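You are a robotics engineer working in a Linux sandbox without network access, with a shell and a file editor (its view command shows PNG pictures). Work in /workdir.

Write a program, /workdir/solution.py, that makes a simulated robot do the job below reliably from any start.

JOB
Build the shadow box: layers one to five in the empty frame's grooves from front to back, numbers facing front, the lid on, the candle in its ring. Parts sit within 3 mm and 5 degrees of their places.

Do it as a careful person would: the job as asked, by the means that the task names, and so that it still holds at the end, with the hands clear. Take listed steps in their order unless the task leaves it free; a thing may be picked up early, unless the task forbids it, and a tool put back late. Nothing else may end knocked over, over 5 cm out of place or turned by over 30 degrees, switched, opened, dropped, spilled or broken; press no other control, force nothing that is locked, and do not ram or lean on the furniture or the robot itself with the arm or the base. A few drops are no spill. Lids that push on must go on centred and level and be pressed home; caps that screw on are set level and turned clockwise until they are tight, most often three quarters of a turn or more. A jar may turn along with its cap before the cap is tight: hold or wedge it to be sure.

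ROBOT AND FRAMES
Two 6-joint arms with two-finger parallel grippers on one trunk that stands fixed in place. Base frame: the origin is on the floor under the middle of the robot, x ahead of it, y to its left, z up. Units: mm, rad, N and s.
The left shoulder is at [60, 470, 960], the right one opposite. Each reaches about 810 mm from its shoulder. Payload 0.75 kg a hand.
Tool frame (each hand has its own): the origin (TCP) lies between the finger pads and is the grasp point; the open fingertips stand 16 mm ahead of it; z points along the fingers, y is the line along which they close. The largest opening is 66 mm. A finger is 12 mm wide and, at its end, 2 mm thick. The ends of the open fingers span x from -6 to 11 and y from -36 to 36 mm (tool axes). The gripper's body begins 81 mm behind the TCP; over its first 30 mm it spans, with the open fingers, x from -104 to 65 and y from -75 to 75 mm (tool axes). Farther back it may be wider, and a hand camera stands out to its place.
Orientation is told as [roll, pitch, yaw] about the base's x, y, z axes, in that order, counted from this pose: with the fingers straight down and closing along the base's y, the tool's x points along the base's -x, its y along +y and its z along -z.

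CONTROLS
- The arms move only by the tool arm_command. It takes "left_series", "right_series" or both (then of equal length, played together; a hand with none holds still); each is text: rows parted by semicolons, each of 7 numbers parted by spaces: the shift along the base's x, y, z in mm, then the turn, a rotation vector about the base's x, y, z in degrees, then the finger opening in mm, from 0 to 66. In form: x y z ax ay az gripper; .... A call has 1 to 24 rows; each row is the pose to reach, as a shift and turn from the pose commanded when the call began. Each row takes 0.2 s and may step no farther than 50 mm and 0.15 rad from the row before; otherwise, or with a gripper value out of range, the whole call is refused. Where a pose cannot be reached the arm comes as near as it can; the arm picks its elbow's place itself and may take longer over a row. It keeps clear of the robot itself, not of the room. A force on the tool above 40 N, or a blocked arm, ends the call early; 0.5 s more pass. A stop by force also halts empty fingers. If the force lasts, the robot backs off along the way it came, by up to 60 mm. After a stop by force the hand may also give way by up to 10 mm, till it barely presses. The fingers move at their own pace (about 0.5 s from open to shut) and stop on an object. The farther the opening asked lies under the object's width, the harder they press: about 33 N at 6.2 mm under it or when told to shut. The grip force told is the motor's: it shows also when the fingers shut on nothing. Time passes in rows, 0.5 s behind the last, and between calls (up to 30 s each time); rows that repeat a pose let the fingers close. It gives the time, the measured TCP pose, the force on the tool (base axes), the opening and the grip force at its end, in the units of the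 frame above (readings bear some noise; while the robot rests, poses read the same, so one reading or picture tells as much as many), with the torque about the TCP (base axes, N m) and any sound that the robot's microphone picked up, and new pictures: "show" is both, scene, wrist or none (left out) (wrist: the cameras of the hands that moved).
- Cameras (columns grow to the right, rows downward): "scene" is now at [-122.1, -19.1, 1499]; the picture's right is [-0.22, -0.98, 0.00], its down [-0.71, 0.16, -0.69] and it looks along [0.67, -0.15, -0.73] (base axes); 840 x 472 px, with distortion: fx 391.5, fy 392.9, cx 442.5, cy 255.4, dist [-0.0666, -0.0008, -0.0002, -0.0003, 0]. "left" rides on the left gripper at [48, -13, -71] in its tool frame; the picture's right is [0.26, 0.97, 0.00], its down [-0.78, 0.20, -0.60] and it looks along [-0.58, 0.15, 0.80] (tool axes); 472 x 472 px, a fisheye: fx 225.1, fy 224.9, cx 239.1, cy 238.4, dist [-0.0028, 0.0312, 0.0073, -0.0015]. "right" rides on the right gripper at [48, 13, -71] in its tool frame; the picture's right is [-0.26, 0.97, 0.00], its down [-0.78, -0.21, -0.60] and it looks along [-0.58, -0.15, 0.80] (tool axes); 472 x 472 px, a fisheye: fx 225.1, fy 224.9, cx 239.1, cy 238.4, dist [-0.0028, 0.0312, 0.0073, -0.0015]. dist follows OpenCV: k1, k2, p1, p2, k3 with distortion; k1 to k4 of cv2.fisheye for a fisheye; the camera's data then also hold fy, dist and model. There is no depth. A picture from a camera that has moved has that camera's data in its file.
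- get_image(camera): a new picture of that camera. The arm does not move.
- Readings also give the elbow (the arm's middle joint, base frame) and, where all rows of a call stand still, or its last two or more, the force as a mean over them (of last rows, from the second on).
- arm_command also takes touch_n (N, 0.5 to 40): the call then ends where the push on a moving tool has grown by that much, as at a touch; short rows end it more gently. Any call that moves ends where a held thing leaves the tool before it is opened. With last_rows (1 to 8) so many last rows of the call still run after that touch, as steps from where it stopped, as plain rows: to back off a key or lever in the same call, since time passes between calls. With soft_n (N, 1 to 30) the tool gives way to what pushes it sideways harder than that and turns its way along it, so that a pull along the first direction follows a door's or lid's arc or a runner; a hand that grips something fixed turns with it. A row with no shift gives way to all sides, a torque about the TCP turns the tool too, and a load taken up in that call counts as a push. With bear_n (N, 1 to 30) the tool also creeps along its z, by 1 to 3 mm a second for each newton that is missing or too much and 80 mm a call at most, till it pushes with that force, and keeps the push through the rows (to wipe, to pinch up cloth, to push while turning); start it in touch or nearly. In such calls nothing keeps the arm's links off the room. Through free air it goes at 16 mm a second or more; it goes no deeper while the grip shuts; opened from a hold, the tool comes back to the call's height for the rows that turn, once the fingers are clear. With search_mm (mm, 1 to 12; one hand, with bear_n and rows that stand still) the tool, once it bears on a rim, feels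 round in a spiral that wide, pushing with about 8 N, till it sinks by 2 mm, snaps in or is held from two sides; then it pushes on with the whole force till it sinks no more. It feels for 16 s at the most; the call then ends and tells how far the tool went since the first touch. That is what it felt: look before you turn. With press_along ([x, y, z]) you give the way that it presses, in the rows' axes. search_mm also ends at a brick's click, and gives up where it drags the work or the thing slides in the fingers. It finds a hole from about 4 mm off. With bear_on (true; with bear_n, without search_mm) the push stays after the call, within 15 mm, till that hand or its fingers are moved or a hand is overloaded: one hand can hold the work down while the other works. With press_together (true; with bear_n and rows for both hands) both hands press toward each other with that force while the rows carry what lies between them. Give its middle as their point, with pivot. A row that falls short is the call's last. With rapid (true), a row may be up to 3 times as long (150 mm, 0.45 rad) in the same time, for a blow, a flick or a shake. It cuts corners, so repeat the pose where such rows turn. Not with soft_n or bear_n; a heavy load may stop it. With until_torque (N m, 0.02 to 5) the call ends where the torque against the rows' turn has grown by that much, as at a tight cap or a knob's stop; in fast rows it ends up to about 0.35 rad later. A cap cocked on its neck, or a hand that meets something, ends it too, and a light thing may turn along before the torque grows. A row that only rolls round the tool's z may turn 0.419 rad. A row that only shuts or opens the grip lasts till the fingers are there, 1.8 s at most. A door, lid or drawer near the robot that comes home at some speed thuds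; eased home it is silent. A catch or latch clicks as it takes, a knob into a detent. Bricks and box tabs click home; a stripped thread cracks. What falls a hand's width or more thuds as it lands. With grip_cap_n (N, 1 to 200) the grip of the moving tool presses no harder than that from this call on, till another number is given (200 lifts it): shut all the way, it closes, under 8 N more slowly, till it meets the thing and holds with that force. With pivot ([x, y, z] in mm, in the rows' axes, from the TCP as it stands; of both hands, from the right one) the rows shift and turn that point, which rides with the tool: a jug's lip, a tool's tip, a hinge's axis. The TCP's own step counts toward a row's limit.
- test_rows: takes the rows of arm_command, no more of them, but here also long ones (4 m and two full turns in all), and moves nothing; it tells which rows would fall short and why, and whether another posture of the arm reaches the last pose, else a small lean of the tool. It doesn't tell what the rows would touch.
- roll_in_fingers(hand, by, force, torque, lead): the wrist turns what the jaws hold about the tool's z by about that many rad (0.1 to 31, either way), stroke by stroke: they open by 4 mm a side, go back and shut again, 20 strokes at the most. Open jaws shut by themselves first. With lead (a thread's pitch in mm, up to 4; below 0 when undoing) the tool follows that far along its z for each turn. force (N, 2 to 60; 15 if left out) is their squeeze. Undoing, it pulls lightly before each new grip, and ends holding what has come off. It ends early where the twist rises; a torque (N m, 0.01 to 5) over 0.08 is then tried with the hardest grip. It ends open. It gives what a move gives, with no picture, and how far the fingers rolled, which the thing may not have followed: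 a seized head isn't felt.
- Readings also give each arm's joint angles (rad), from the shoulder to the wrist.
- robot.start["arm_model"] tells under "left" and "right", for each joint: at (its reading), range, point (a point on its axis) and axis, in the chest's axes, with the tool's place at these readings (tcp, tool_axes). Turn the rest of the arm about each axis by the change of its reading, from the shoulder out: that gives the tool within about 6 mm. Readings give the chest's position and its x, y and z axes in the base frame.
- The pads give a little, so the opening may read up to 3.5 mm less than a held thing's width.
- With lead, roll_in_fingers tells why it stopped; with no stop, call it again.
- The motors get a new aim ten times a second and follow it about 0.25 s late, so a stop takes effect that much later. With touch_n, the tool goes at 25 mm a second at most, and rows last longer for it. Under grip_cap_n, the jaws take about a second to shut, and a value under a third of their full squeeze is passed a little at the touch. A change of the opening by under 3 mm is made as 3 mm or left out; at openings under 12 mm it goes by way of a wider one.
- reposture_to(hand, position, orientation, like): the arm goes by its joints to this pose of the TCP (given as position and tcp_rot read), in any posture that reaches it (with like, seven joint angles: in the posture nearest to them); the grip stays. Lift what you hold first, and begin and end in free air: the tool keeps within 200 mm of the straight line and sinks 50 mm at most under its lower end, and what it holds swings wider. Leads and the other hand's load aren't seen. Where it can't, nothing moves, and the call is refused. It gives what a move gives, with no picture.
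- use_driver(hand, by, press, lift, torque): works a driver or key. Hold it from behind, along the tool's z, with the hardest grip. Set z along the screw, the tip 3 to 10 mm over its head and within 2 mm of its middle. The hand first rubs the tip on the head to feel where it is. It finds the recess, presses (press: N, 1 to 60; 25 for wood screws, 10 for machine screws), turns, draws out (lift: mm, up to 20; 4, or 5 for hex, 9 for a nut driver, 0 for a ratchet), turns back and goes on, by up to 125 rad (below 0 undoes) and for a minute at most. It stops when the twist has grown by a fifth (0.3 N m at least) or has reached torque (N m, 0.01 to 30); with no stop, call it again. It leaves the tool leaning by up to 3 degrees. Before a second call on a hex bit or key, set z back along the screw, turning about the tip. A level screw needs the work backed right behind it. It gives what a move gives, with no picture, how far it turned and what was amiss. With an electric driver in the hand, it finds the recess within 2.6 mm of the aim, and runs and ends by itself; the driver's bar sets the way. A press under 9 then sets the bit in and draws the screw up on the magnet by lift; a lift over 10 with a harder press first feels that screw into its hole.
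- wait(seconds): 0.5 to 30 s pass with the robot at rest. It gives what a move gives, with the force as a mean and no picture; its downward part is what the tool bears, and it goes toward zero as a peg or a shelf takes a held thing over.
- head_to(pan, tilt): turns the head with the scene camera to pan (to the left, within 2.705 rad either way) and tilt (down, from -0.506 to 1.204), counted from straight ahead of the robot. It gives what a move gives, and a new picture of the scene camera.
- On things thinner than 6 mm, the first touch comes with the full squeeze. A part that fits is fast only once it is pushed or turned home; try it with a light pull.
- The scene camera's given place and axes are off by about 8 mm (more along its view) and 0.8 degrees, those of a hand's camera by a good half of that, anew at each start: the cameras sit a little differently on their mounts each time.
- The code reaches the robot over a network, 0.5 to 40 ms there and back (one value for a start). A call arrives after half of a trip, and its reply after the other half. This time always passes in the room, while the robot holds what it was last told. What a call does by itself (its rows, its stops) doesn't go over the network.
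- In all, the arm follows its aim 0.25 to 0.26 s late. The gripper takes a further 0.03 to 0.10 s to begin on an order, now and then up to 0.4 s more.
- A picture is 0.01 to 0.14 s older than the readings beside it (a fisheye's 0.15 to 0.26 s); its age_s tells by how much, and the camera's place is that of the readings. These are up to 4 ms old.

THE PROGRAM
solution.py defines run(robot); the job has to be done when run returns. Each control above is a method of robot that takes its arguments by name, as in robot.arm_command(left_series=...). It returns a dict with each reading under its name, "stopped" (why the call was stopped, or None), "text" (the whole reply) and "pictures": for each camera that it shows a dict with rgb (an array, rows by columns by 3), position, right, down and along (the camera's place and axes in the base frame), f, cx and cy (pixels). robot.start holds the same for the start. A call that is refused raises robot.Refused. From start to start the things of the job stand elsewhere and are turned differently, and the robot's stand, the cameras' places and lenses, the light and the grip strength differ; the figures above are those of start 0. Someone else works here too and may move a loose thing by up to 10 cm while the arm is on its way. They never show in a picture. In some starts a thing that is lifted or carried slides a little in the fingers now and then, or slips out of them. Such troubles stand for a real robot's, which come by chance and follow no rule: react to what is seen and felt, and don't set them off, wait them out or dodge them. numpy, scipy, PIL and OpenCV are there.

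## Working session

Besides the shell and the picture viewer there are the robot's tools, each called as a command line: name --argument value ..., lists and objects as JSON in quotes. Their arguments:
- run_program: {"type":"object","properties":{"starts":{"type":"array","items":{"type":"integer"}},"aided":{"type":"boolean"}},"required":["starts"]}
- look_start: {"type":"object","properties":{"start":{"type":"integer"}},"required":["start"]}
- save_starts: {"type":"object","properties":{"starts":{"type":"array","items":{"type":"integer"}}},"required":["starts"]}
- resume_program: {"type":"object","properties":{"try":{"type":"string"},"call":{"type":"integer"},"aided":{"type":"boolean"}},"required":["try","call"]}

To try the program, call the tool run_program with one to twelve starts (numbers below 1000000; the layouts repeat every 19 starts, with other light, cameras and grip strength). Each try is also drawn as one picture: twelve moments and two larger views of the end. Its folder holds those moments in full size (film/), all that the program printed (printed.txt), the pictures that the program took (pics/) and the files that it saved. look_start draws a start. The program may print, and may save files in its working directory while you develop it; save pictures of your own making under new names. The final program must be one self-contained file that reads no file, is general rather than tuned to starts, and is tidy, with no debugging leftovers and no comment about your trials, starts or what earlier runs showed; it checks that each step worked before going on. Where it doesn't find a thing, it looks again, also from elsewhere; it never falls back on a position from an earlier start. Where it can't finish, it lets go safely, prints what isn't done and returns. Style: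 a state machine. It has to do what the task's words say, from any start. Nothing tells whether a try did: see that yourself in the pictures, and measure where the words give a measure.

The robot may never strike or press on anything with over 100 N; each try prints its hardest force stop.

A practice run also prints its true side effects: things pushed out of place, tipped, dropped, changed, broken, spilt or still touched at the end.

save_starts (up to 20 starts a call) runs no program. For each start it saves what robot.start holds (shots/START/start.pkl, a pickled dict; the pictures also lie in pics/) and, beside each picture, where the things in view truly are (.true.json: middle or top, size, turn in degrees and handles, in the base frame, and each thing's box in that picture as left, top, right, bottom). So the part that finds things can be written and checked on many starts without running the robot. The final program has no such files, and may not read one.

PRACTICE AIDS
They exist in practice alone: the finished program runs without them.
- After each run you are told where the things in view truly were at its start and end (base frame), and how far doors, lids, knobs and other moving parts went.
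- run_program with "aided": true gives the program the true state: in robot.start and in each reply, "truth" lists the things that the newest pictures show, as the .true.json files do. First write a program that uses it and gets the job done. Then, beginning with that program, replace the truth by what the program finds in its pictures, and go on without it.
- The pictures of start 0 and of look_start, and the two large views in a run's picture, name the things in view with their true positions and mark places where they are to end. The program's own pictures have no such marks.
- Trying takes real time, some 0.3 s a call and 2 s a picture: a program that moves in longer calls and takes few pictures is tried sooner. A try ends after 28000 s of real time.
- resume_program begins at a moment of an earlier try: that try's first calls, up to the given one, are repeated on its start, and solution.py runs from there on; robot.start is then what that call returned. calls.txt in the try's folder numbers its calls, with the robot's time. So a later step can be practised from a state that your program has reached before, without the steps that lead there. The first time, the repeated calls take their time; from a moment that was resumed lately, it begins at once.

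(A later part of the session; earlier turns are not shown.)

```bash
cd /workdir && cat src/30_vision.py dev/hooks.py dev/rec.py dev/replay.py dev/dry.py
```

```text
# ---------------------------------------------------------------- seeing

def hue_of(colours):
    return unit(colours + 12).astype(np.float32)


class View:
    """One picture, its lens, and where its camera is believed to be."""

    def __init__(self, picture):
        self.rgb = np.asarray(picture["rgb"], np.float32)
        self.focal = np.array([picture["f"], picture.get("fy", picture["f"])], float)
        self.centre = np.array([picture["cx"], picture["cy"]], float)
        self.dist = np.asarray(picture.get("dist", np.zeros(5)), float)
        self.fisheye = picture.get("model") == "fisheye"
        axes = np.array([picture["right"], picture["down"], picture["along"]], float).T
        self.pose = pose(picture["position"], Rotation.from_matrix(axes).as_matrix())
        self._slopes, self._likeness = {}, {}

    def _bend(self, t):
        k, t2 = self.dist, t * t
        if self.fisheye:
            return t * (1 + t2 * (k[0] + t2 * (k[1] + t2 * (k[2] + t2 * k[3]))))
        return t * (1 + t2 * (k[0] + t2 * (k[1] + t2 * k[4])))

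    def project(self, points):
        local = apply(inverse(self.pose), points)
        radius = np.hypot(local[..., 0], local[..., 1]) + 1e-9
        angle = np.minimum(np.arctan2(radius, local[..., 2]), 1.5 if self.fisheye else 1.05)
        scale = self._bend(angle if self.fisheye else np.tan(angle)) / radius
        return local[..., :2] * scale[..., None] * self.focal + self.centre

    def rays(self, pixels):
        flat = (np.asarray(pixels, float) - self.centre) / self.focal
        radius = np.linalg.norm(flat, axis=-1) + 1e-12
        t = radius.copy()
        for _ in range(10):
            t += radius - self._bend(t)
        angle = t if self.fisheye else np.arctan(t)
        local = np.concatenate([flat * (np.sin(angle) / radius)[..., None], np.cos(angle)[..., None]], -1)
        return local @ self.pose[:3, :3].T

    def inside(self, pixels, margin=4):
        size = np.array(self.rgb.shape[1::-1])
        within = np.all((pixels >= margin) & (pixels <= size - 1 - margin), axis=-1)
        if self.fisheye:
            within &= np.linalg.norm(pixels - self.centre, axis=-1) < 1.16 * self.focal[0] - margin
        return within

    def sample(self, pixels):
        pixels = np.asarray(pixels, np.float32)
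        return cv2.remap(self.rgb, pixels[..., 0], pixels[..., 1], cv2.INTER_CUBIC, borderMode=cv2.BORDER_REPLICATE)

    def nearest(self, image, pixels):
        at = np.clip(np.rint(pixels).astype(int), 0, np.array(self.rgb.shape[1::-1]) - 1)
        return image[at[..., 1], at[..., 0]]

    def slopes(self, blur):
        if blur not in self._slopes:
            soft = cv2.GaussianBlur(self.rgb, (0, 0), blur)
            self._slopes[blur] = np.concatenate([cv2.Sobel(soft, -1, 1, 0), cv2.Sobel(soft, -1, 0, 1)], 2) * blur / 8
        return self._slopes[blur]

    @cached_property
    def balanced(self):
        """The picture with the white of the bench set to a fixed grey."""
        grey = self.rgb.mean(2)
        bright = (grey >= np.percentile(grey, 80)) & (grey <= np.percentile(grey, 97))
        return cv2.GaussianBlur(self.rgb, (0, 0), 0.7) * 210 / np.median(self.rgb[bright], axis=0)

    @cached_property
    def hues(self):
        return hue_of(self.balanced)

    def _nearness(self, colour):
        paint = np.array(colour, np.float32)
        light = np.clip(self.balanced @ paint / (paint @ paint), 0.5, 1.25)
        miss = np.linalg.norm(self.balanced - light[..., None] * paint, axis=2)
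        return np.exp(-0.5 * (miss / (0.06 * np.linalg.norm(self.balanced, axis=2) + 5)) ** 2)

    def likeness(self, colour):
        """How well each pixel passes for a colour, in light or shade, rather than for the background (0 to 1)."""
        if colour not in self._likeness:
            backgrounds = (WHITE, TEAL, GREY)
            if colour == ANY_LAYER:
                own = np.max([self.likeness(one) for one in (WALNUT, *LAYER_COLOURS.values())], axis=0)
            else:
                own = self._nearness(colour)
            if colour not in backgrounds + (ANY_LAYER,):
                own *= np.minimum(1, own / (np.max([self.likeness(one) for one in backgrounds], axis=0) + 1e-3))
            self._likeness[colour] = own
        return self._likeness[colour]

    def colour_share(self, colour, points):
        """The mean likeness at points in space; the last axis but one runs over the points."""
        return self.nearest(self.likeness(colour), self.project(points)).mean(-1)


def cast(scene, origin, rays, shrink=0.0):
    """Distance, shaded colour and index of the body that each ray meets first."""
    distance, colour, index = np.full(len(rays), np.inf), np.zeros((len(rays), 3)), np.full(len(rays), -1)
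    for number, body in enumerate(scene):
        axes = body.pose[:3, :3]
        start, local = (origin - body.pose[:3, 3]) @ axes, rays @ axes
        some = np.flatnonzero(body.shape.may_meet(start, local))
        if len(some):
            far, paint, normal = body.shape.cast(start, local[some], shrink)
            nearer = far < distance[some]
            shade = 0.62 + 0.38 * np.clip(normal[nearer] @ axes[2], -0.5, 1)
            some = some[nearer]
            distance[some], colour[some], index[some] = far[nearer], paint[nearer] * shade[:, None], number
    return distance, colour, index


class Outline:
    """Points on the visible edges of some bodies, each with the colour step expected across it."""

    def __init__(self, view, scene, bodies, spacing=2.5):
        eye = view.pose[:3, 3]
        edges = np.concatenate([np.concatenate([apply(b.pose, b.shape.edges[:, :2]),
                                                b.shape.edges[:, 2:] @ b.pose[:3, :3].T], 1) for b in bodies])
        facing = np.einsum("nij,nj->ni", edges[:, 2:], eye - edges[:, 0]) > 0
        smooth = np.einsum("ni,ni->n", edges[:, 2], edges[:, 3]) > 0.9
        numbers = np.flatnonzero(np.where(smooth, facing[:, 0] != facing[:, 1], facing.any(1)))
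        sights = unit(edges[numbers, :2] - eye)
        counts = np.maximum(1, np.linalg.norm(sights[:, 1] - sights[:, 0], axis=1) * view.focal[0] // spacing)
        numbers = np.repeat(numbers, counts.astype(int))
        share = np.concatenate([np.zeros(0)] + [(np.arange(n) + 0.5) / n for n in counts])
        run = edges[numbers, 1] - edges[numbers, 0]
        points = edges[numbers, 0] + share[:, None] * run
        pixels = view.project(points)
        tangent = unit(view.project(points + 0.1 * unit(run)) - pixels)
        normals = np.stack([-tangent[:, 1], tangent[:, 0]], 1)
        depth = np.linalg.norm(points - eye, axis=1)
        keep = np.flatnonzero(view.inside(pixels))
        keep = keep[cast(scene, eye, unit(points[keep] - eye), 0.02)[0] > depth[keep] - 0.2]
        colours, distances = map(np.array, zip(*[
            self._expected(view, scene, pixels[keep] + offset * normals[keep], depth[keep])
            for offset in (-1.8, -0.3, 0.3, 1.8)]))
        ahead = np.abs(distances[2] - depth[keep]) < np.abs(distances[1] - depth[keep])
        for unknown, known in ((0, 2), (1, 2), (2, 1), (3, 1)):
            blank = np.isnan(colours[unknown, :, 0])
            colours[unknown, blank] = np.maximum(colours[known, blank].mean(1, keepdims=True), 70)
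        steps = np.linalg.norm(np.diff(np.log(colours + 10), axis=0), axis=2)
        clean = (steps[1] > 0.2) & (steps[0] < 0.15) & (steps[2] < 0.15)
        keep = keep[clean]
        self.view, self.bodies = view, bodies
        self.points, self.pixels, self.normals = points[keep], pixels[keep], normals[keep]
        self.step = unit(colours[2, clean] - colours[1, clean])
        self.inward = np.where(ahead[clean, None], 2.0, -2.0) * self.normals
        self.hues = hue_of(np.where(ahead[:, None], colours[2], colours[1])[clean])

    @staticmethod
    def _expected(view, scene, pixels, depth):
        distance, colour, index = cast(scene, view.pose[:3, 3], view.rays(pixels))
        colour *= 1 - 0.2 * np.clip((distance - depth) / 40, 0, 1)[:, None]
        colour[index < 0] = np.nan
        return colour, distance

    def belongs(self, pixels, some=slice(None)):
        """Whether the colour just inside each of the pixels is the body's own (0 to 1)."""
        seen = self.view.nearest(self.view.hues, pixels + self.inward[some])
        return np.minimum(1, 1.4 * np.exp((np.einsum("knc,nc->kn", seen, self.hues[some]) - 1) / 0.12 ** 2))

    def measure(self, reach):
        """How far across each point the matching edge lies in the picture, and how clear it is (0 to 1)."""
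        offsets = np.arange(-reach - 1.5, reach + 1.51, 0.5)
        line = self.pixels[:, None] + offsets[:, None] * self.normals[:, None]
        tangent = np.stack([self.normals[:, 1], -self.normals[:, 0]], 1)[:, None]
        profile = sum(self.view.sample(line + k * tangent) for k in (-1, 0, 1)) / 3
        rise = profile[:, 4:] + profile[:, 3:-1] - profile[:, 1:-3] - profile[:, :-4]
        match = np.einsum("nkc,nc->nk", rise, self.step)
        offsets = offsets[3:-3]
        before, here, after = match[:, :-2], match[:, 1:-1], match[:, 2:]
        likeness = np.clip(here / (np.linalg.norm(rise[:, 1:-1], axis=2) + 1e-6), 0, 1)
        own = self.belongs(line[:, 3:-3].transpose(1, 0, 2)).T
        merit = np.sqrt(np.maximum(here, 0)) * likeness * own * np.exp(-0.5 * (offsets / reach) ** 2)
        merit *= (here >= before) & (here > after)
        best = (np.arange(len(merit)), merit.argmax(1))
        shift = np.clip((before[best] - after[best]) / np.minimum(before[best] - 2 * here[best] + after[best], -1e-6),
                        -1, 1)
        return offsets[best[1]] + shift / 4, (merit[best] > 0) * own[best] * np.clip((here[best] - 8) / 25, 0, 1)


class Freedom:
    """A small unknown motion that some bodies and cameras share, in the axes of a reference pose.

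    spread holds its likely size: three turns, then three shifts.  Steps are counted in spreads.
    """

    def __init__(self, movers, reference, spread):
        self.movers, self.reference, self.spread = movers, reference.copy(), np.asarray(spread, float)
        self.taken = np.zeros(6)

    def move(self, step):
        twist = step * self.spread
        motion = self.reference @ pose(twist[3:], twist[:3]) @ inverse(self.reference)
        for mover in self.movers:
            mover.pose = motion @ mover.pose
        self.reference, self.taken = motion @ self.reference, self.taken + step

    def sense(self, outline):
        """1 if it moves what is outlined, -1 if it moves the camera, 0 if both or neither."""
        return (outline.bodies[0] in self.movers) - (outline.view in self.movers)

    def pixels(self, outline, steps, some=slice(None)):
        """Where an outline's points would be seen after each of the steps."""
        twists = steps * self.spread * abs(self.sense(outline))
        turns, shifts = Rotation.from_rotvec(twists[:, :3]).as_matrix(), twists[:, None, 3:]
        local = apply(inverse(self.reference), outline.points[some])
        moved = (local - shifts) @ turns if self.sense(outline) < 0 else local @ turns.transpose(0, 2, 1) + shifts
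        return outline.view.project(apply(self.reference, moved))


class Fit:
    """Lays bodies onto pictures by way of some freedoms.  A sight is a view and bodies in it that move as one."""

    def __init__(self, scene, sights, freedoms):
        self.scene, self.sights, self.freedoms = scene, sights, freedoms
        self.start = [(mover, mover.pose) for freedom in freedoms for mover in freedom.movers]
        self.counts, self.qualities = np.zeros(len(sights), int), np.zeros(len(sights))

    @property
    def quality(self):
        """The share of the outlines' points that lie on an edge in the picture."""
        return self.qualities @ self.counts / max(self.counts.sum(), 1)

    def _outlines(self):
        outlines = {number: Outline(view, self.scene, bodies) for number, (view, bodies) in enumerate(self.sights)}
        return {number: outline for number, outline in outlines.items() if len(outline.points) >= 8}

    def _match(self, outline, steps, blur):
        some = np.linspace(0, len(outline.points) - 1, int(min(len(outline.points), 6 * len(outline.points) ** 0.5)))
        some, view = some.astype(int), outline.view
        weights = (outline.normals[some, :, None] * outline.step[some, None]).reshape(-1, 6).astype(np.float32)
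        pixels = self.freedoms[0].pixels(outline, steps, some)
        match = np.einsum("knc,nc->kn", view.nearest(view.slopes(blur), pixels), weights)
        return np.clip(match / 14, -0.3, 1) * (0.3 + 0.7 * outline.belongs(pixels, some))

    def search(self, tries=500):
        """A wide random search over the first freedom, for when the bodies may be many pixels off."""
        random, freedom = np.random.default_rng(0), self.freedoms[0]
        for blur, width in ((3.0, 1.0), (1.8, 0.35), (1.2, 0.15)):
            outlines = [outline for outline in self._outlines().values() if freedom.sense(outline)]
            best = np.zeros((1, 6))
            for narrowing in (1.0, 0.5, 0.3, 0.15) if outlines else ():
                steps = np.vstack([best, random.choice(best, tries) + random.normal(size=(tries, 6)) * width * narrowing])
                score = np.hstack([self._match(outline, steps, blur) for outline in outlines]).mean(1)
                best = steps[np.argsort(0.003 * ((freedom.taken + steps) ** 2).sum(1) - score)[:12]]
            freedom.move(best[0])
        return self

    def _slope(self, outline):
        probes = np.eye(6) * 1e-3
        return np.hstack([np.einsum("knc,nc->nk", freedom.pixels(outline, probes) - outline.pixels, outline.normals)
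                          for freedom in self.freedoms]) * 1e3

    def refine(self, reaches=(3, 2, 1.5)):
        """Robust least squares, over all freedoms, on the edges within so many pixels of the outlines."""
        for reach in reaches:
            outlines = self._outlines()
            self.counts[:], self.qualities[:] = 0, 0.0
            if not outlines:
                break
            offset, weight = np.hstack([outline.measure(reach) for outline in outlines.values()])
            slope = np.vstack([self._slope(outline) for outline in outlines.values()])
            taken, miss = np.concatenate([freedom.taken for freedom in self.freedoms]), offset
            for scale in reach * np.array([0.8, 0.5, 0.3, 0.25, 0.25]):
                trust = weight / (1 + (miss / scale) ** 2) ** 1.5 / 0.6 ** 2
                step = np.linalg.solve(slope.T @ (slope * trust[:, None]) + np.eye(len(taken)),
                                       slope.T @ (trust * offset) - taken)
                miss = offset - slope @ step
            for freedom, own in zip(self.freedoms, step.reshape(-1, 6)):
                freedom.move(own)
            owner = np.concatenate([np.full(len(outline.points), number) for number, outline in outlines.items()])
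            self.counts = np.bincount(owner, minlength=len(self.sights))
            hits = np.bincount(owner, (np.abs(miss) < 0.8) * np.minimum(2 * weight, 1), len(self.sights))
            self.qualities = hits / np.maximum(self.counts, 1)
        return self

    def undo(self):
        for mover, start in self.start:
            mover.pose = start


class Stencil:
    """Points on a shape and just beside it, as seen from one side, with the colours that belong there."""

    def __init__(self, view, shape, place):
        eye = apply(inverse(place), view.pose[:3, 3])
        rays = unit(np.random.default_rng(0).uniform(shape.low - 12, shape.high + 12, (1200, 3)) - eye)
        distance, colours, _ = shape.cast(eye, rays)
        around = shape.cast(eye, rays, -10.0)[0]
        around[np.isfinite(shape.cast(eye, rays, -2.5)[0])] = np.inf
        palette, counts = np.unique(colours[np.isfinite(distance)], axis=0, return_counts=True)
        patches = [(np.where((colours == colour).all(1), distance, np.inf), colour, weight)
                   for colour, weight in zip(palette, np.sqrt(counts) / np.sqrt(counts).sum())]
        self.view, self.groups = view, []
        for depth, colour, weight in patches + [(around, palette[counts.argmax()], -0.7)]:
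            some = np.flatnonzero(np.isfinite(depth))[:int(6 + 70 * abs(weight))]
            if len(some):
                self.groups.append((eye + rays[some] * depth[some, None], tuple(colour), weight))

    def score(self, places):
        axes, shifts = places[:, :3, :3].transpose(0, 2, 1), places[:, None, :3, 3]
        return sum(weight * self.view.colour_share(colour, points @ axes + shifts)
                   for points, colour, weight in self.groups)


def likely_places(view, shape, region, rest=np.eye(4)):
    """Places at the mat's height that suit a shape by colour, with their scores, the best first.

    region is a middle and half the sides of a rectangle; rest tells how the shape stands or lies.
    """
    random, eye, found = np.random.default_rng(0), view.pose[:3, 3], []
    middle, sides = np.asarray(region, float)

    def places(spots):
        result = np.tile(np.eye(4), (len(spots), 1, 1))
        result[:, :3, :3] = Rotation.from_rotvec(spots[:, 2:] * UP).as_matrix()
        result[:, :2, 3], result[:, 2, 3] = spots[:, :2], MAT_TOP
        return result @ rest

    for aspect in np.arange(24) * np.pi / 12:
        stencil = Stencil(view, shape, places(np.array([[eye[0] + np.hypot(*(middle - eye[:2])), eye[1], aspect]]))[0])
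        points, colour, _ = max(stencil.groups, key=lambda group: group[2])
        pixels = np.argwhere(view.likeness(colour) > 0.5)[:, ::-1]
        if not len(pixels):
            continue
        rays, points = view.rays(random.choice(pixels, 6000)), apply(rest, random.choice(points, 6000))
        yaws = aspect + np.arctan2(rays[:, 1], rays[:, 0])
        spots = eye + rays * (MAT_TOP + points[:, 2:] - eye[2]) / np.minimum(rays[:, 2:], -0.01)
        spots -= Rotation.from_rotvec(yaws[:, None] * UP).apply(points)
        spots[:, 2] = yaws
        spots = spots[np.all(np.abs(spots[:, :2] - middle) < sides, axis=1)][:500]
        if not len(spots):
            continue
        for width in (12, 6, 3, 1.5):
            spots = spots[np.argsort(-stencil.score(places(spots)))[:10]]
            spots = np.vstack([spots, random.choice(spots, 120) + random.normal(size=(120, 3)) * width * [1, 1, 0.008]])
        scores = stencil.score(places(spots))
        found.append((scores.max(), places(spots)[scores.argmax()]))
    return sorted(found, key=lambda entry: -entry[0])


# ---- dev only: prints
import time as _tm
np.set_printoptions(suppress=True, precision=1, linewidth=200)
_T0 = _tm.process_time()
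def _hook(cls, name, after=None, before=None):
    f = getattr(cls, name)
    def g(s, *a, **k):
        if before: before(s, *a, **k)
        r = f(s, *a, **k)
        if after: after(s, r, *a, **k)
        return r
    g.__name__ = name
    setattr(cls, name, g)
def _n(j): return len(getattr(j.robot, '_log', ())) - 1
_last = {}
_hook(Fit, 'refine', lambda s, r, *a: _last.update(fit=s))
_snaps = []
def _snap(j, state):
    import copy
    plain = lambda o, skip: {k: copy.deepcopy(v) for k, v in vars(o).items() if k not in skip}
    _snaps.append(dict(call=_n(j), state=state, things={k: b.pose.copy() for k, b in j.bench.things.items()}, bench=plain(j.bench, ('things',)),
                       arms={h: plain(a, ('robot',)) for h, a in j.arms.items()}, todo=[p.name for p in j.todo], plan=j.plan and plain(j.plan, ()),
                       job=plain(j, ('robot', 'bench', 'arms', 'todo', 'plan', 'begin'))))
def _restore(j, s):
    j.bench.things = {k: Body(SHAPES[k], p) for k, p in s['things'].items()}; vars(j.bench).update(s['bench']); vars(j).update(s['job'])
    for h, a in j.arms.items(): vars(a).update(s['arms'][h])
    j.todo = [p for p in PARTS if p.name in s['todo']]
    if s['plan']: j.plan = Plan.__new__(Plan); vars(j.plan).update(s['plan'])
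    return getattr(j, s['state'])
for _s in [n for n in list(vars(Job))[list(vars(Job)).index('begin'):] if callable(vars(Job)[n])]:
    _hook(Job, _s, before=lambda j, _s=_s: _snap(j, _s) or print('[%d %.0fs] %s %s' % (_n(j), _tm.process_time() - _T0, _s, j.todo[0].name if j.todo else ''), flush=True))
_hook(Job, 'choose', lambda j, r: j.todo and j.plan and print('   plan', j.plan.hand, 'tilt %.0f' % (np.arcsin(-j.plan.grip[2, 0]) / DEG), 'release', j.plan.release))
_hook(Arm, 'calibrate', lambda a, r: print('   mount', a.hand, a.mount[:3, 3], '%.2f' % _last['fit'].quality))
_hook(Bench, 'register', lambda b, r, *a: print('   reg', ' '.join('%s %.2f' % x for x in r[1].items()), 'cam', r[0].freedoms[0].taken * r[0].freedoms[0].spread / [DEG, DEG, DEG, 1, 1, 1]))
_hook(Bench, 'face_layers', lambda b, r, *a: print('   faces', [(k, round(yaw_of(b.things[k].pose) / DEG), round(b.things[k].pose[0, 2] / DEG)) for k in LAYERS]))
def _settled(a, r, tool, run_up, gain): print('      settle', a.hand, (a.tool - tool)[:3, 3], 'Fz', a.push)
_hook(Arm, 'settle', _settled)
def _ins(j, r):
    print('   inserted to', round(j.height(), 1), j.miss(0).mean(0), 'Fz', j.worker.push, r.__name__)
_hook(Job, 'insert', _ins)
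def _loc(j, r, arm, name):
    if j.plan and j.hold is None and arm is j.worker and name == j.part.name:
        print('   [%d] tool-grip' % _n(j), arm.tool[:3, 3] - (j.body.pose @ j.plan.grip)[:3, 3], turn_of(inverse(j.body.pose @ j.plan.grip) @ arm.tool) / DEG)
_hook(Job, 'locate', _loc)
def _watch(j, r, *a, **k):
    f = _last['fit']; m = j.miss(0); h = j.hold @ j.plan.grip; rel = inverse(j.seat()) @ j.body.pose
    print('   [%d] watch q' % _n(j), (f.qualities * 100).round().astype(int), 'n', f.counts, 'feet', m.mean(0).round(2), 'rot', turn_of(rel) / DEG, 'hold', h[:3, 3], turn_of(h) / DEG, flush=True)
_hook(Job, 'watch', _watch)
_TN = {1: 'green scene layer', 2: 'red scene layer', 3: 'teal scene layer', 4: 'purple scene layer', 5: 'blue scene layer', 'lid': 'shadow frame lid', 'candle': 'battery candle', 'frame': 'empty shadow frame', 'holder': 'slotted layer holder'}
def _true(j, name):
    r = j.robot._log[-1][2]
    t = {x['name']: x for x in (r.get('truth') or [])} if not isinstance(r, str) else {}
    if _TN[name] not in t or _TN['frame'] not in t: return ''
    f, b = t[_TN['frame']], t[_TN[name]]; F = pose([*f['centre'][:2], 749], [0, 0, f['yaw'] * DEG]) @ pose([0, -57.5, 0])
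    c = apply(inverse(F), b['centre']); mine = apply(inverse(j.bench.things['frame'].pose), j.bench.things[name].middle)
    return 'TRUE-mine %s yaw %d tilt %d' % ((c - mine).round(1), wrap((b['yaw'] - f['yaw']) * DEG) / DEG, b['tilt'])
_hook(Job, 'watch', lambda j, r, *a, **k: (lambda s: s and print('       ', s))(_true(j, j.part.name)))

def _once(j, state):
    def first():
        del j.begin
        return state
    j.begin = first
_hook(Bench, 'find', lambda b, r, v, name, h: print('   find', name, r, r and b.things[name].middle, r and round(yaw_of(b.things[name].pose) / DEG)))
_hook(Arm, 'grip', lambda a, r, o: print('   grip', a.hand, o, '->', a.width))


# ---- dev only: records all calls
import pickle as _pk, time as _time, traceback as _tb
class _Rec:
    def __init__(s, robot):
        s._r = robot; s.start = robot.start; s.Refused = robot.Refused; s._log = [('start', {}, robot.start)]
    def __getattr__(s, name):
        f = getattr(s._r, name)
        def call(**kw):
            try: r = f(**kw)
            except s.Refused as e:
                s._log.append((name, kw, str(e))); print('REFUSED', name, e); raise
            s._log.append((name, kw, r)); return r
        return call
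_run = run
def run(robot):
    r = _Rec(robot)
    try:
        if 'RESUME' in globals():
            d = '/workdir/runs/' + RESUME[0]; r._log = _pk.load(open(d + '/rec.pkl', 'rb'))[:RESUME[1] + 1]; r.start = r._log[0][2]
            old = _pk.load(open(d + '/snaps.pkl', 'rb')); _snaps.extend(s for s in old if s['call'] < RESUME[1])
            j = Job(r); state = _restore(j, [s for s in old if s['call'] == RESUME[1]][0])
            if 'experiment' in globals(): experiment(j)
            else: _once(j, state); j.run()
        else: _run(r)
    except Exception: print(''.join(_tb.format_exc().splitlines(True)[-7:]))
    finally: _pk.dump(r._log, open('rec.pkl', 'wb')); _pk.dump(_snaps, open('snaps.pkl', 'wb'))
"""python replay.py RUN [own] calls... : replays a run offline and draws the last fit after each listed call"""
import sys
from lib import *
import lib
class End(BaseException): pass
class Fake:
    class Refused(Exception): pass
    def __init__(s,run,last=None): s._all=rec(run); s.start=s._all[0][2]; s._log=[s._all[0]]; s.last=last; s.k=0
    def __getattr__(s,name):
        def call(**kw):
            s.k+=1
            if s.k>=len(s._all) or (s.last and s.k>s.last): raise End()
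            n,k,r=s._all[s.k]
            if n!=name: print('DIVERGED',s.k,n,name); raise End()
            s._log.append(s._all[s.k])
            if isinstance(r,str): raise s.Refused(r)
            return r
        return call
def load(run,own):
    g={}
    if own: exec(open(f'{lib._here}/../runs/{run}/solution.py').read().split('# ---- dev only: records')[0],g)
    else:
        g=lib.__dict__; exec(open(lib._here+'/hooks.py').read(),g)
    return g
def draw(g,fit,s=2,gamma=.8):
    ims={}
    for v,bs in fit.sights: ims[v]=overlay(v,fit.scene,bs,s,gamma,ims.get(v))
    return list(ims.values())
def play(run,calls=(),own=False,s=2,last=None):
    g=load(run,own); r=Fake(run,last or (max(calls) if calls else None)); out={}; fits={}
    def after(f,res,*a,**k):
        if r.k in calls: out[r.k]=draw(g,f,s); fits[r.k]=f
    g['_hook'](g['Fit'],'refine',after); job=g['Job'](r)
    sf=f'{lib._here}/../runs/{run}/snaps.pkl'
    if calls and os.path.exists(sf):
        sn=[x for x in pickle.load(open(sf,'rb')) if x['call']<min(calls)]; sn=[x for x in sn if x['call']==sn[-1]['call']][0]
        r.k=sn['call']; r._log=r._all[:r.k+1]; g['_once'](job,g['_restore'](job,sn))
    try: job.run()
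    except End: pass
    except g['Trouble'] as e: print('TROUBLE',e)
    if not os.path.exists(sf): pickle.dump(g['_snaps'],open(sf,'wb'))
    return job,out,fits
if __name__=='__main__':
    own='own' in sys.argv; calls=[int(a) for a in sys.argv[2:] if a.isdigit()]
    job,out,_=play(sys.argv[1],calls,own)
    ims=[i for k in calls for i in out.get(k,[])]
    if ims: sheet(ims,min(2,len(ims)))
"""dry.py starts... : the job without vision on an ideal robot"""
from lib import *
import lib,sys,time
from t11 import truebodies
class Ideal:
    class Refused(Exception): pass
    def __init__(s,st): s.start=st; s.r=dict(st); s.rows=0
    def arm_command(s,**kw):
        for h in HANDS:
            if h+'_series' in kw:
                rows=np.array([x.split() for x in kw[h+'_series'].split(';')],float); s.rows+=len(rows); x=rows[-1]; T=readpose(s.r,h)
                T=pose(T[:3,3]+x[:3],(pose(turn=x[3:6]*DEG)@T)[:3,:3])
                s.r[h+'_position']=T[:3,3]; s.r[h+'_tcp_rot']=Rotation.from_matrix(T[:3,:3]@R0).as_euler('xyz'); s.r[h+'_contact_force']=[0,0,0]; s.r[h+'_grip_width']=max(x[6],s.held.get(h,0) if x[6]==0 else 0)
        return {**s.r,'stopped':None}
    def head_to(s,**k): return s.start
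    def get_image(s,**k): return s.start
def dry(s,move=None):
    r=Ideal(start(s)); r.held={}; j=Job(r); T=truebodies(s); out=[]
    if move: move(T)
    def update(v,h,w):
        if not j.bench.things: j.bench.things=T; j.bench.support={k:'holder' for k in LAYERS}
        return []
    j.bench.update=update; j.bench.face_layers=lambda *a:None; j.locate=lambda *a:None; j.watch=lambda:j.load_of(j.worker)
    for a in j.arms.values(): a.calibrate=lambda:True
    ch=j.choose; ca=j.carry
    def choose():
        t=time.time(); n=ch(); p=j.plan; r.held={p.hand:j.part.thickness-1.5}; out.append('%s:%s%.0f/%d(%.0fs)'%(j.part.name,p.hand[0],np.arcsin(-p.grip[2,0])/DEG,p.release,time.time()-t)); return n
    def carry():
        n=ca(); e=apply(inverse(T['frame'].pose),(j.watcher.tool@j.watcher.mount)[:3,3])-apply(inverse(T['frame'].pose),j.seat(j.part.mouth)[:3,3]); out.append('[az%.0f el%.0f d%.0f]'%(np.arctan2(e[0],-e[1])/DEG,np.arcsin(unit(e)[2])/DEG,np.linalg.norm(e))); return n
    j.choose=choose; j.carry=carry
    t=time.time(); j.run(); print(s,'yaw %.0f'%(yaw_of(T['frame'].pose)/DEG),'LEFT %d'%len(j.todo) if j.todo else 'ok','%.0fs'%(time.time()-t),'rows',r.rows,' '.join(out),flush=True)
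if __name__=='__main__':
    for s in map(int,sys.argv[1:]): dry(s)
```

```bash
cd /workdir && ls runs; cat runs/014_start2/printed.txt | cut -c1-200 | head -330
```

```text
002_start1
003_start7
004_start6
005_start8
006_start9
007_start0
007_start1
007_start2
007_start3
007_start4
007_start5
007_start6
007_start7
007_start8
007_start9
008_start9
009_start9
010_start9
011_start9
012_start9
013_start10
013_start2
014_start10
014_start2
014_start4
014_start8
[0 0s] begin 1
   mount left [ 44.   -9.9 -71.5] 1.00
   mount right [ 43.8  10.7 -63.6] 1.00
[5 0s] survey 1
   find mat True [280.3   4.2 744.5] -91
   find sample True [ 315.8 -301.   825. ] -91
   find frame True [282.3  80.  802. ] -174
   find lid True [ 239.7 -128.9  775.5] 89
   find candle True [ 325.1 -122.9  793. ] 58
   find holder True [289.6 224.7 759.5] -91
[6 7s] read_numbers 1
   reg mat 0.99 frame 0.62 holder 0.68 1 0.86 2 0.67 3 0.92 4 0.84 5 0.09 cam [-1.8  1.4 -1.3 -1.2 20.1  0.5]
   faces [(1, -91, 3), (2, -92, 3), (3, -92, 3), (4, -91, 3), (5, -91, -3)]
[9 10s] choose 1
   plan left tilt -0 release 8
[9 11s] reach 1
   reg mat 0.75 frame 0.76 holder 0.77 1 0.52 2 0.63 3 0.83 4 0.87 5 0.85 cam [ 0.2 -0.3 -0.3  0.7  1.7  0.7]
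   [11] tool-grip [-5.3  1.  65.5] [1.4 1.7 0.3]
[11 13s] grasp 1
      settle left [ 5.3 -1.5 11.6] Fz 2.1
      settle left [-0.6 -0.7 -1.6] Fz 2.1
   reg mat 0.90 frame 0.78 holder 0.61 1 0.50 2 0.64 3 0.62 4 0.90 5 0.95 cam [ 0.2 -0.1 -0.1  0.3  0.8 -0.7]
   [14] tool-grip [-0.8 -0.1 27.4] [-0.4  0.3  0.1]
      settle left [ 0.2  0.3 -0.3] Fz 1.6
   reg mat 0.70 frame 0.73 holder 0.57 1 0.57 2 0.66 3 0.57 4 0.88 5 0.83 cam [-0.4  0.2  0.3 -0.6 -1.6  0.7]
   [16] tool-grip [ 0.3 -0.4 -1.6] [ 0.4 -0.7 -0.1]
   grip left 0.0 -> 0.4
[17 16s] lift 1
[18 16s] carry 1
   reg mat 0.82 frame 0.79 holder 0.53 3 0.58 5 0.84 cam [ -3.6   1.1   7.1   5.7   5.2 -25. ]
   [25] watch q [80 58 79] n [667 169 485] feet [  1.7   1.5 147. ] rot [ 1.5 -1.7  0.9] hold [ 0.  -0.1 -4.3] [0.1 0.4 0. ]
        TRUE-mine [-0.3  1.2 -0.8] yaw 0 tilt 2
[25 20s] align 1
      settle left [ 1.4 -1.4  3.9] Fz 2.3
      settle left [0.2 0.2 0.3] Fz 2.2
   [29] watch q [78 69 70] n [672 244 310] feet [ -0.4   0.3 120.5] rot [ 0.2  0.3 -0.2] hold [-0.1  0.  -3.9] [0.  0.5 0. ]
        TRUE-mine [-0.1  0.1 -1.3] yaw 0 tilt 0
      settle left [-0.2  0.4 -0.2] Fz 1.6
   [32] watch q [81 60 69] n [591 235 338] feet [  0.3  -0.1 100.1] rot [ 0.  -0.1  0. ] hold [-1.9 -0.  -3.3] [0.  1.4 0. ]
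        TRUE-mine [-0.5  0.4 -0.9] yaw 0 tilt 0
[32 22s] insert 1
   inserted to 4.7 [-1.  -0.6  4.7] Fz 1.6 release
[43 22s] release 1
   grip left 12.0 -> 12.5
[45 22s] check 1
   reg mat 0.74 frame 0.77 1 0.22 holder 0.56 cam [-0.  -0.1  0.1  0.3  0.2 -0.3]
   grip left 66.0 -> 66.1
[51 24s] survey 2
   reg mat 0.90 sample 0.78 frame 0.88 lid 1.00 candle 1.00 holder 0.81 2 0.73 3 0.96 4 0.72 5 0.89 cam [  0.5  -0.    0.3  -1.1   4.7 -18.6]
[52 25s] choose 2
   plan left tilt -15 release 4
[52 25s] reach 2
   reg mat 0.76 frame 0.73 1 0.67 holder 0.80 2 0.81 3 0.63 4 0.91 5 0.68 cam [ 0.4  0.6  0.1 -0.6 -3.  -1.8]
   [55] tool-grip [-6.6  9.2 73.2] [ 0.6  0.5 -0.7]
[55 27s] grasp 2
      settle left [ 3.1 -3.3  5.2] Fz 1.9
      settle left [ 0.4 -0.5 -0.4] Fz 1.9
   reg mat 0.96 frame 0.64 holder 0.87 2 0.87 3 0.92 4 0.96 5 0.69 cam [ 0.1 -0.   0.  -0.5  0.5 -1.2]
   [58] tool-grip [ 0.3 -0.5 28.8] [0.5 0.2 0.1]
      settle left [-0.1  0.3  0.1] Fz 2.1
   reg mat 0.96 frame 0.59 holder 0.79 2 0.83 3 0.68 4 0.92 5 0.68 cam [-0.1  0.   0.1 -0.2 -0.2 -0.1]
   [60] tool-grip [-0.1  0.   0.1] [ 0.1 -0.2  0.1]
   grip left 0.0 -> 0.4
[61 29s] lift 2
[62 29s] carry 2
   reg mat 0.78 frame 0.75 1 0.25 holder 0.67 cam [-0.4 -0.5 -0.1  1.3  2.3  2.5]
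   [68] watch q [75 81 71] n [696 194 201] feet [ -0.    3.6 151. ] rot [ 1.  -1.6 -0.1] hold [ 0.1 -0.1 -1.5] [ 0.  0. -0.]
        TRUE-mine [-0.1  0.9 -0.8] yaw 0 tilt 2
[68 33s] align 2
      settle left [ 0.5 -2.7  3.3] Fz 2.6
      settle left [-0.3  0.5 -0. ] Fz 2.1
   [72] watch q [75 74 72] n [693 286 243] feet [  0.7  -0.8 119.9] rot [ 0.  -0.1  0.2] hold [-0.1 -0.1 -2. ] [-0.1  0.1 -0.1]
        TRUE-mine [-0.7  0.2 -0.7] yaw 0 tilt 0
      settle left [-0.1  0.6  0.4] Fz 1.7
   [75] watch q [74 59 75] n [600 288 250] feet [  0.6  -1.  101.2] rot [-0.2 -0.3 -0.4] hold [-0.  -0.1 -1.4] [-0.  -0.4  0.1]
        TRUE-mine [-0.3  1.1  0. ] yaw 0 tilt 0
[75 35s] insert 2
   inserted to 2.2 [ 0.8 -0.3  2.2] Fz 4.1 release
[86 35s] release 2
   grip left 12.0 -> 12.5
[88 35s] check 2
   reg mat 0.81 frame 0.75 2 0.44 holder 0.59 cam [-0.   0.1  0.1 -0.   0.2  0.1]
   grip left 66.0 -> 65.7
[93 37s] survey 3
   reg mat 0.98 sample 0.78 frame 0.82 lid 1.00 candle 1.00 holder 0.85 3 0.97 4 0.79 5 0.82 cam [  0.5   0.1   0.5  -2.    4.1 -18.4]
[94 38s] choose 3
   plan left tilt -15 release 4
[94 39s] reach 3
   reg mat 0.77 frame 0.70 1 0.69 holder 0.71 3 0.82 4 0.75 5 0.64 cam [ 0.1  0.1 -0.5 -0.3 -0.7 -0.3]
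   [96] tool-grip [-4.3  5.1 74.8] [ 1.   0.5 -1. ]
[96 41s] grasp 3
      settle left [ 0.5 -2.6  2.2] Fz 2.4
      settle left [ 0.9  0.3 -0. ] Fz 3.3
   reg mat 0.85 frame 0.79 holder 0.82 3 0.85 4 0.92 5 0.84 cam [ 0.3  0.4  0.3 -1.8  1.9 -0.7]
   [99] tool-grip [ 1.1 -0.9 29.1] [-0.   0.4 -0.3]
      settle left [ 0.3 -0.1  0. ] Fz 1.7
   reg mat 0.88 frame 0.69 holder 0.73 3 0.77 4 0.71 5 0.73 cam [ 0.1 -0.1 -0.1  0.4  0.3 -0.2]
   [101] tool-grip [ 0.5 -0.1  0.3] [ 0.2 -0.  -0.3]
   grip left 0.0 -> 0.4
[102 44s] lift 3
[103 44s] carry 3
   reg mat 0.79 frame 0.74 2 0.45 holder 0.80 4 0.83 cam [ 0.3 -0.  -0.2 -0.1  0.9 -0.7]
   [109] watch q [76 82 55] n [602 176 344] feet [  4.   -1.4 142.9] rot [-0.2 -2.1  0.4] hold [-0.4  0.1 -1.4] [-0.1 -0.1 -0.1]
        TRUE-mine [-0.1 -0.7 -0.7] yaw 0 tilt 2
[109 47s] align 3
      settle left [ 0.5 -2.9  4.5] Fz 1.9
      settle left [0.4 0.3 0.2] Fz 1.9
   [113] watch q [75 82 64] n [602 172 335] feet [ -0.   -0.6 120.6] rot [ 0.1 -0.2 -0.1] hold [-0.5  0.  -1.7] [-0.1 -0.3  0. ]
        TRUE-mine [-0.7  0.1 -0.4] yaw 0 tilt 0
      settle left [ 0.  -0.4  0.8] Fz 1.8
   [116] watch q [81 90 66] n [488 251 359] feet [ -0.2   0.9 101.5] rot [ 0.3  0.1 -0.1] hold [-0.3  0.  -1.6] [-0.2 -0.3  0. ]
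        TRUE-mine [-0.7 -0.1 -0.3] yaw 0 tilt 0
[116 50s] insert 3
   inserted to 2.7 [-0.4  0.2  2.7] Fz 3.6 release
[127 50s] release 3
   grip left 12.0 -> 12.5
[129 50s] check 3
   reg mat 0.79 frame 0.77 2 0.33 holder 0.80 4 0.82 cam [-0.1  0.   0.   0.6 -0.5  0.4]
   grip left 66.0 -> 65.4
[134 52s] survey 4
   reg mat 0.98 sample 0.79 frame 0.83 lid 0.99 candle 1.00 holder 0.92 4 0.92 5 0.94 cam [  0.5   0.1   0.5  -1.5   3.7 -18.2]
[135 53s] choose 4
   plan left tilt -15 release 4
[135 53s] reach 4
   reg mat 0.77 frame 0.64 1 0.38 2 0.31 3 0.38 holder 0.73 4 0.93 5 0.77 cam [ 0.2 -0.  -0.4 -0.6 -0.7 -2. ]
   [137] tool-grip [-3.9  6.5 72.3] [ 1.6  0.1 -0.6]
[137 55s] grasp 4
      settle left [ 3.5 -3.4  4.9] Fz 1.7
      settle left [ 0.3 -0.2 -0.5] Fz 1.5
   reg mat 0.94 frame 0.55 1 0.33 holder 0.80 4 0.91 5 0.73 cam [ 0.3 -0.1 -0.1  0.2  1.5  0.4]
   [140] tool-grip [ 0.4 -0.9 27.5] [-0.1  0.6  0. ]
      settle left [-0.3 -0.1 -0.2] Fz 2.2
   reg mat 0.94 frame 0.56 1 0.41 holder 0.83 4 0.86 5 0.84 cam [-0.4  0.7  0.2 -1.5 -1.   0.6]
   [142] tool-grip [ 0.   0.2 -1.2] [ 0.  -0.4 -0.1]
   grip left 0.0 -> 0.4
[143 58s] lift 4
[144 58s] carry 4
   reg mat 0.79 frame 0.76 2 0.30 lid 0.96 cam [ 0.3 -0.1 -0.  -0.7  1.4 -0.6]
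   [150] watch q [79 78 66] n [661 164 389] feet [  0.9   2.1 148.5] rot [ 0.4 -2.3 -0.4] hold [-0.1  0.1 -0.9] [ 0.   0.4 -0. ]
        TRUE-mine [ 0.9 -0.2 -0.2] yaw 0 tilt 2
[150 62s] align 4
      settle left [-0.7 -1.4  1.7] Fz 0.8
   [153] watch q [77 86 74] n [658 167 403] feet [  1.7   2.  122. ] rot [ 0.5 -0.3 -0.1] hold [-0.6  0.1 -2. ] [-0.1  0.2  0. ]
        TRUE-mine [ 0.2 -0.2 -0.8] yaw 0 tilt 0
      settle left [ 0.3 -0.3  1.8] Fz 2.1
   [156] watch q [75 77 74] n [550 263 456] feet [ -0.2   0.8 102.7] rot [ 0.2  0.1 -0.2] hold [-0.8  0.1 -2.2] [-0.1  0.4  0. ]
        TRUE-mine [-0.4 -0.1 -0.5] yaw 0 tilt 0
[156 64s] insert 4
   inserted to 2.6 [ 0.4 -0.4  2.6] Fz 5.8 release
[167 64s] release 4
   grip left 12.0 -> 12.5
[169 65s] check 4
   reg mat 0.78 frame 0.77 2 0.31 lid 0.95 cam [-0.2 -0.   0.2  0.7  0.1  0. ]
   grip left 66.0 -> 65.7
[174 66s] survey 5
   reg mat 0.98 sample 0.78 frame 0.80 lid 0.99 candle 1.00 holder 0.95 5 0.90 cam [  0.5   0.2   0.6  -1.8   2.9 -17.5]
[175 68s] choose 5
   plan left tilt -15 release 8
[175 68s] reach 5
   reg mat 0.70 frame 0.64 1 0.38 2 0.16 3 0.20 4 0.39 holder 0.66 5 0.85 cam [ 0.2  0.2  0.  -0.4 -0.2  0.2]
   [177] tool-grip [-4.9  4.4 72.4] [ 0.4  0.8 -0.1]
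[177 70s] grasp 5
      settle left [ 2.9 -4.   3.7] Fz 1.4
      settle left [-0.9 -0.8  0.4] Fz 0.9
   reg mat 0.63 frame 0.56 1 0.27 2 0.20 3 0.72 4 0.80 holder 0.73 5 0.85 cam [ 0.8  0.1  0.1 -0.   2.8  3.6]
   [180] tool-grip [ 0.3 -2.2 25.9] [0.1 0.6 0.2]
      settle left [-0.1  0.8 -0.4] Fz 2.6
   reg mat 0.69 frame 0.50 1 0.12 2 0.05 3 1.00 4 0.53 holder 0.82 5 0.91 cam [ 0.4 -0.1 -0.2  1.   2.   1.1]
   [182] tool-grip [ 0.4  0.3 -0.8] [ 0.1  0.7 -0.3]
   grip left 0.0 -> 0.4
[183 73s] lift 5
[184 73s] carry 5
   reg mat 0.94 frame 0.78 3 0.05 4 0.21 lid 0.77 cam [-0.1 -0.1 -0.2  2.4 -1.2  0.2]
   [191] watch q [79 80 65] n [688 151 554] feet [  3.4  -6.9 145.4] rot [ 0.5 -1.7  1. ] hold [-2.5 -0.2 -0.2] [ 0.2 -0.2 -0.2]
        TRUE-mine [ 0.   0.6 -0.2] yaw 0 tilt 2
[191 77s] align 5
      settle left [ 1.6 -2.1  4.9] Fz 1.6
      settle left [-0.5 -0.7  0.2] Fz 2.1
   [195] watch q [79 72 70] n [600 180 517] feet [  0.1   1.2 120.4] rot [-0.4  0.   0. ] hold [-2.3 -0.3  1.6] [ 0.2 -0.3  0. ]
        TRUE-mine [-0.5 -1.1 -0.2] yaw 0 tilt 0
      settle left [ 0.4 -0.8  0.2] Fz 2.3
   [198] watch q [77 58 63] n [502 133 739] feet [ -0.2   0.3 101.5] rot [-0.2 -0.2  0.1] hold [-1.7 -0.2  0.6] [ 0.2 -0.5 -0.1]
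        TRUE-mine [ 0.   0.1 -1.3] yaw 0 tilt 0
[198 80s] insert 5
   inserted to 5.2 [-0.5  0.6  5.2] Fz 1.2 release
[209 80s] release 5
   grip left 12.0 -> 12.5
[211 80s] check 5
   reg mat 0.96 frame 0.76 3 0.09 lid 0.76 cam [ 0.  -0.1 -0.1  0.5 -0.   0.6]
   grip left 66.0 -> 65.4
[217 82s] survey lid
   reg mat 0.98 sample 0.80 frame 0.77 lid 0.99 candle 1.00 holder 0.94 cam [  0.6   0.1   0.4  -1.7   3.7 -17.5]
[218 84s] choose lid
   plan left tilt -20 release 0
[218 84s] reach lid
   reg mat 0.86 sample 0.57 frame 0.78 lid 0.69 cam [ 0.6 -0.5 -0.1 -1.5  0.3  2.1]
   [221] tool-grip [-2.1  4.8 65.1] [ 0.1 -1.6  0.3]
[221 86s] grasp lid
      settle left [ 3.1 -1.1  5. ] Fz 2.5
      settle left [ 0.3 -0.1  0.7] Fz 1.0
   reg mat 0.89 sample 0.73 frame 0.76 lid 0.64 cam [-0.1 -0.1 -0.1  0.2 -0.6 -0.3]
   [224] tool-grip [ 0.4 -0.3 26.8] [ 0.2 -0.  -0.2]
      settle left [ 0.   0.6 -0.3] Fz 1.8
   reg mat 0.81 sample 0.83 frame 0.60 lid 0.18 cam [ 0.1 -0.1  0.1  0.1  0.5 -0.2]
   reg mat 0.80 sample 0.83 frame 0.60 lid 0.17 cam [ 0.1 -0.1  0.1  0.1  0.6 -0.1]
   reg mat 0.80 sample 0.83 frame 0.60 lid 0.17 cam [ 0.1 -0.1  0.1 -0.   1.1  0. ]
Trouble with the lid: the lid is not where it was
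[226 91s] back_off lid
   grip left 66.0 -> 65.4
[233 91s] begin lid
[233 91s] survey lid
   reg mat 0.98 sample 0.84 frame 0.77 lid 0.96 candle 1.00 holder 0.98 cam [  0.6   0.2   0.3  -2.    4.1 -17.6]
[234 92s] choose lid
   plan left tilt -10 release 0
[234 93s] reach lid
   reg mat 0.80 frame 0.73 lid 0.94 candle 0.92 cam [-0.   0.4  0.1 -0.6  0.2  0.8]
   [237] tool-grip [-4.2  7.1 68.3] [-0.9 -2.  -0.4]
[237 94s] grasp lid
      settle left [ 3.  -2.6  5.1] Fz 1.8
      settle left [-0.5 -0.2 -0.2] Fz 0.8
   reg mat 0.89 frame 0.72 3 0.67 lid 0.73 candle 0.90 cam [ 0.2  0.  -0.1  0.3  0.4  0.1]
   [240] tool-grip [-0.5 -0.2 25.8] [ 0.   0.4 -0.1]
      settle left [-0.3  0.8 -1.3] Fz 1.8
   reg mat 0.82 frame 0.76 lid 0.74 candle 0.95 cam [-0.1  0.   0.1  0.   0.2 -0.1]
   [242] tool-grip [-0.1  1.1 -1.1] [ 0.2 -0.2  0.2]
   grip left 0.0 -> 18.6
[243 98s] lift lid
[244 98s] carry lid
   reg mat 0.85 frame 0.67 5 0.02 cam [ 0.2  0.7 -0.1 -0.2 -0.3 -0.7]
Trouble with the lid: it or the frame is not where it should be
[253 102s] back_off lid
[259 102s] begin lid
[259 102s] survey lid
   reg mat 0.98 sample 0.83 frame 0.77 candle 0.98 holder 0.98 cam [  0.6   0.1   0.3  -1.    3.3 -17.4]
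[260 104s] carry lid
   reg mat 0.86 frame 0.65 cam [ 0.1  0.2  0.2 -1.2  0.6  0.4]
   [268] watch q [63 81  0 82] n [629 196   0 227] feet [ 2.2 -5.7 47. ] rot [-2.4  0.9  1.4] hold [ 0.9 -0.1 -0.9] [ 0.3  1.4 -0.2]
        TRUE-mine [-1.4 -2.4 -1.4] yaw -178 tilt 2
[268 108s] align lid
      settle left [ 0.8 -2.4  5. ] Fz 0.5
      settle left [-0.  -0.7 -0.1] Fz 0.4
   [272] watch q [63 72  0 74] n [593 243   0 226] feet [-0.5  1.6 30.3] rot [ 0.1 -0.2  0.5] hold [ 1.  -0.1 -0.9] [ 0.2  1.4 -0.3]
        TRUE-mine [-0.6 -3.1 -1.8] yaw 179 tilt 1
      settle left [-0.2 -0.4 -0. ] Fz 0.6
      settle left [-0.   0.6  0.1] Fz 0.2
      settle left [ 0.3 -0.4 -0.3] Fz 1.1
      settle left [-0.2  0.1  0.2] Fz 1.4
   [278] watch q [76 52 94 77] n [417 227   8 222] feet [-4.8 15.7 16.1] rot [ 1.3 -0.1  0.6] hold [ 1.  -0.1 -0.9] [ 0.2  1.4 -0.3]
        TRUE-mine [  4.5 -18.8  -5.6] yaw 179 tilt 1
      settle left [ 3.4 -0.4 10.5] Fz 16.5
      settle left [-0.7 -1.9 -0.6] Fz 17.8
      settle left [ 0.3 -2.  -0.7] Fz 15.4
      settle left [-0.5 -2.  -0.7] Fz 14.5
      settle left [-0.2  0.5  9.9] Fz 31.3
Trouble with the lid: the left arm stopped: stopped in row 18 (left hand): the force on the tool passed its limit at 44 N (the readings are from after the stop); the commanded pose is now the measured
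[284 111s] back_off lid
[292 111s] begin lid
[292 111s] survey lid
   reg mat 0.98 sample 0.83 frame 0.77 candle 0.98 holder 0.98 cam [  0.6   0.1   0.2  -1.    3.1 -17. ]
[293 113s] carry lid
   reg mat 0.91 frame 0.64 5 0.00 cam [-0.1  0.1 -0.2  0.2 -0.9 -0. ]
   [301] watch q [63 73  0 72] n [639 147   0 222] feet [  9.6 -20.2  43.3] rot [-0.3 -1.6 -3.5] hold [ 1.8  0.1 -1.2] [-1.2  0.5  4. ]
        TRUE-mine [ 0.3 -1.6 -1.8] yaw 176 tilt 2
[301 117s] align lid
      settle left [ 2.6 -2.8  3.5] Fz 0.1
      settle left [ 0.5 -0.4 -0.7] Fz 0.4
   [305] watch q [63 75  0 60] n [596 249   0 222] feet [-0.8  1.  28.9] rot [ 0.4 -0.4 -0. ] hold [ 2.1  0.1 -1.1] [-1.1  0.3  4.1]
        TRUE-mine [ 0.3 -2.4 -1.4] yaw 179 tilt 1
      settle left [-1.3  1.1 -0.9] Fz 1.8
      settle left [ 0.7 -1.2  0.7] Fz 0.9
      settle left [-0.2  0.5 -0.5] Fz 0.3
      settle left [ 0.8 -0.3  1. ] Fz 0.9
      settle left [-0.4 -0.1  0.5] Fz 0.4
      settle left [ 0.1 -0.4  0.9] Fz 0.9
   [313] watch q [62 76  0 64] n [519 212   0 222] feet [ 0.2 -0.9 13. ] rot [0.1 0.  0. ] hold [ 2.   0.  -1.1] [-1.1  0.4  4.2]
        TRUE-mine [-0.  -1.8 -1.5] yaw 179 tilt 1
      settle left [-0.8  0.5 -0.5] Fz 0.6
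      settle left [ 0.9 -0.2 -1.5] Fz 0.9
      settle left [-0.7 -0.4  0.1] Fz 0.5
      settle left [ 0.5 -0.2  0.9] Fz 1.2
      settle left [-0.1 -0.4 -0.1] Fz -0.3
   [320] watch q [65 60  0 67] n [504 249   0 220] feet [-0.  -0.1 11.6] rot [-0.1  0.1 -0.6] hold [ 2.1 -0.1 -1. ] [-1.1  0.5  4.3]
        TRUE-mine [ 0.2 -1.7 -1.1] yaw 179 tilt 1
      settle left [ 0.2  0.1 -0.2] Fz 0.8
   [323] watch q [63 68  0 67] n [527 223   0 222] feet [-0.3 -0.3 12. ] rot [-0.3  0.2 -0.6] hold [ 2.1 -0.1 -1. ] [-1.1  0.4  4.3]
        TRUE-mine [ 0.5 -1.5 -1.5] yaw 179 tilt 1
      settle left [-0.   0.3  0.3] Fz 1.6
   [326] watch q [66 79  0 67] n [497 192   0 219] feet [ 0.1 -0.3 12.4] rot [ 0.2  0.1 -0.3] hold [ 2.1 -0.1 -1. ] [-1.1  0.4  4.2]
        TRUE-mine [ 0.1 -1.3 -1.9] yaw -180 tilt 1
[326 125s] insert lid
   inserted to 1.1 [0.4 1.5 1.1] Fz 8.5 release
[328 125s] release lid
   grip left 29.0 -> 28.5
[330 125s] check lid
   reg mat 0.83 frame 0.69 lid 0.67 cam [ 0.1  0.2  0.5 -1.2  0.6  0.9]
   grip left 66.0 -> 65.7
[336 127s] survey candle
   reg mat 0.98 sample 0.83 frame 0.90 lid 0.93 candle 1.00 holder 0.85 cam [  0.5  -0.    0.2   0.7   2.3 -16.9]
[337 128s] choose candle
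   plan right tilt -20 release 0
[337 131s] reach candle
   reg mat 0.99 sample 0.79 frame 0.85 lid 0.86 candle 0.76 cam [ 0.4  0.9 -0.4 -7.2  2.3 -4.2]
   [340] tool-grip [ 3.6 -6.  77.5] [-1.4  0.4 -0.3]
[340 132s] grasp candle
      settle right [1.2 4.6 0.3] Fz 1.6
      settle right [ 0.8 -0.1  0.2] Fz 1.0
   reg mat 0.89 sample 0.69 frame 0.86 candle 0.79 cam [-0.4 -0.4 -0.1  2.  -1.  -0.1]
   [343] tool-grip [-0.1 -0.2 30. ] [ 0.6 -0.3  0.1]
      settle right [-0.5  1.7  1.7] Fz 2.2
      settle right [ 0.2 -0.2  0.5] Fz 2.0
   reg mat 0.99 sample 0.74 frame 0.76 candle 0.86 cam [-0.1 -0.2 -0.1  0.9 -0.4  0.1]
   [347] tool-grip [-0.5 -0.2  0.3] [ 0.2 -0.1 -0.1]
   grip right 0.0 -> 28.1
[348 134s] lift candle
[349 134s] carry candle
   reg mat 0.56 frame 0.74 lid 0.88 holder 0.85 cam [-0.3  2.6 -0.4 -4.7 -1.6 -1.1]
Trouble with the candle: it or the frame is not where it should be
[356 138s] back_off candle
[364 138s] begin candle
[364 138s] survey candle
   reg mat 0.99 sample 0.83 frame 0.89 lid 0.92 holder 0.90 cam [  0.5   0.    0.3  -0.6   1.9 -16.7]
[365 139s] carry candle
   reg mat 0.72 frame 0.77 lid 0.88 holder 0.97 cam [-0.2  0.  -0.1  0.2 -0.4  0.3]
Trouble with the candle: it or the frame is not where it should be
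[371 142s] back_off candle
[380 142s] begin candle
[380 142s] survey candle
   reg mat 0.99 sample 0.82 frame 0.90 lid 0.92 holder 0.90 cam [  0.5   0.    0.3  -0.2   1.8 -16.4]
[381 143s] carry candle
   reg mat 0.65 frame 0.72 lid 0.82 holder 0.89 cam [-0.1 -0.   0.1 -0.3 -0.1  0.4]
```

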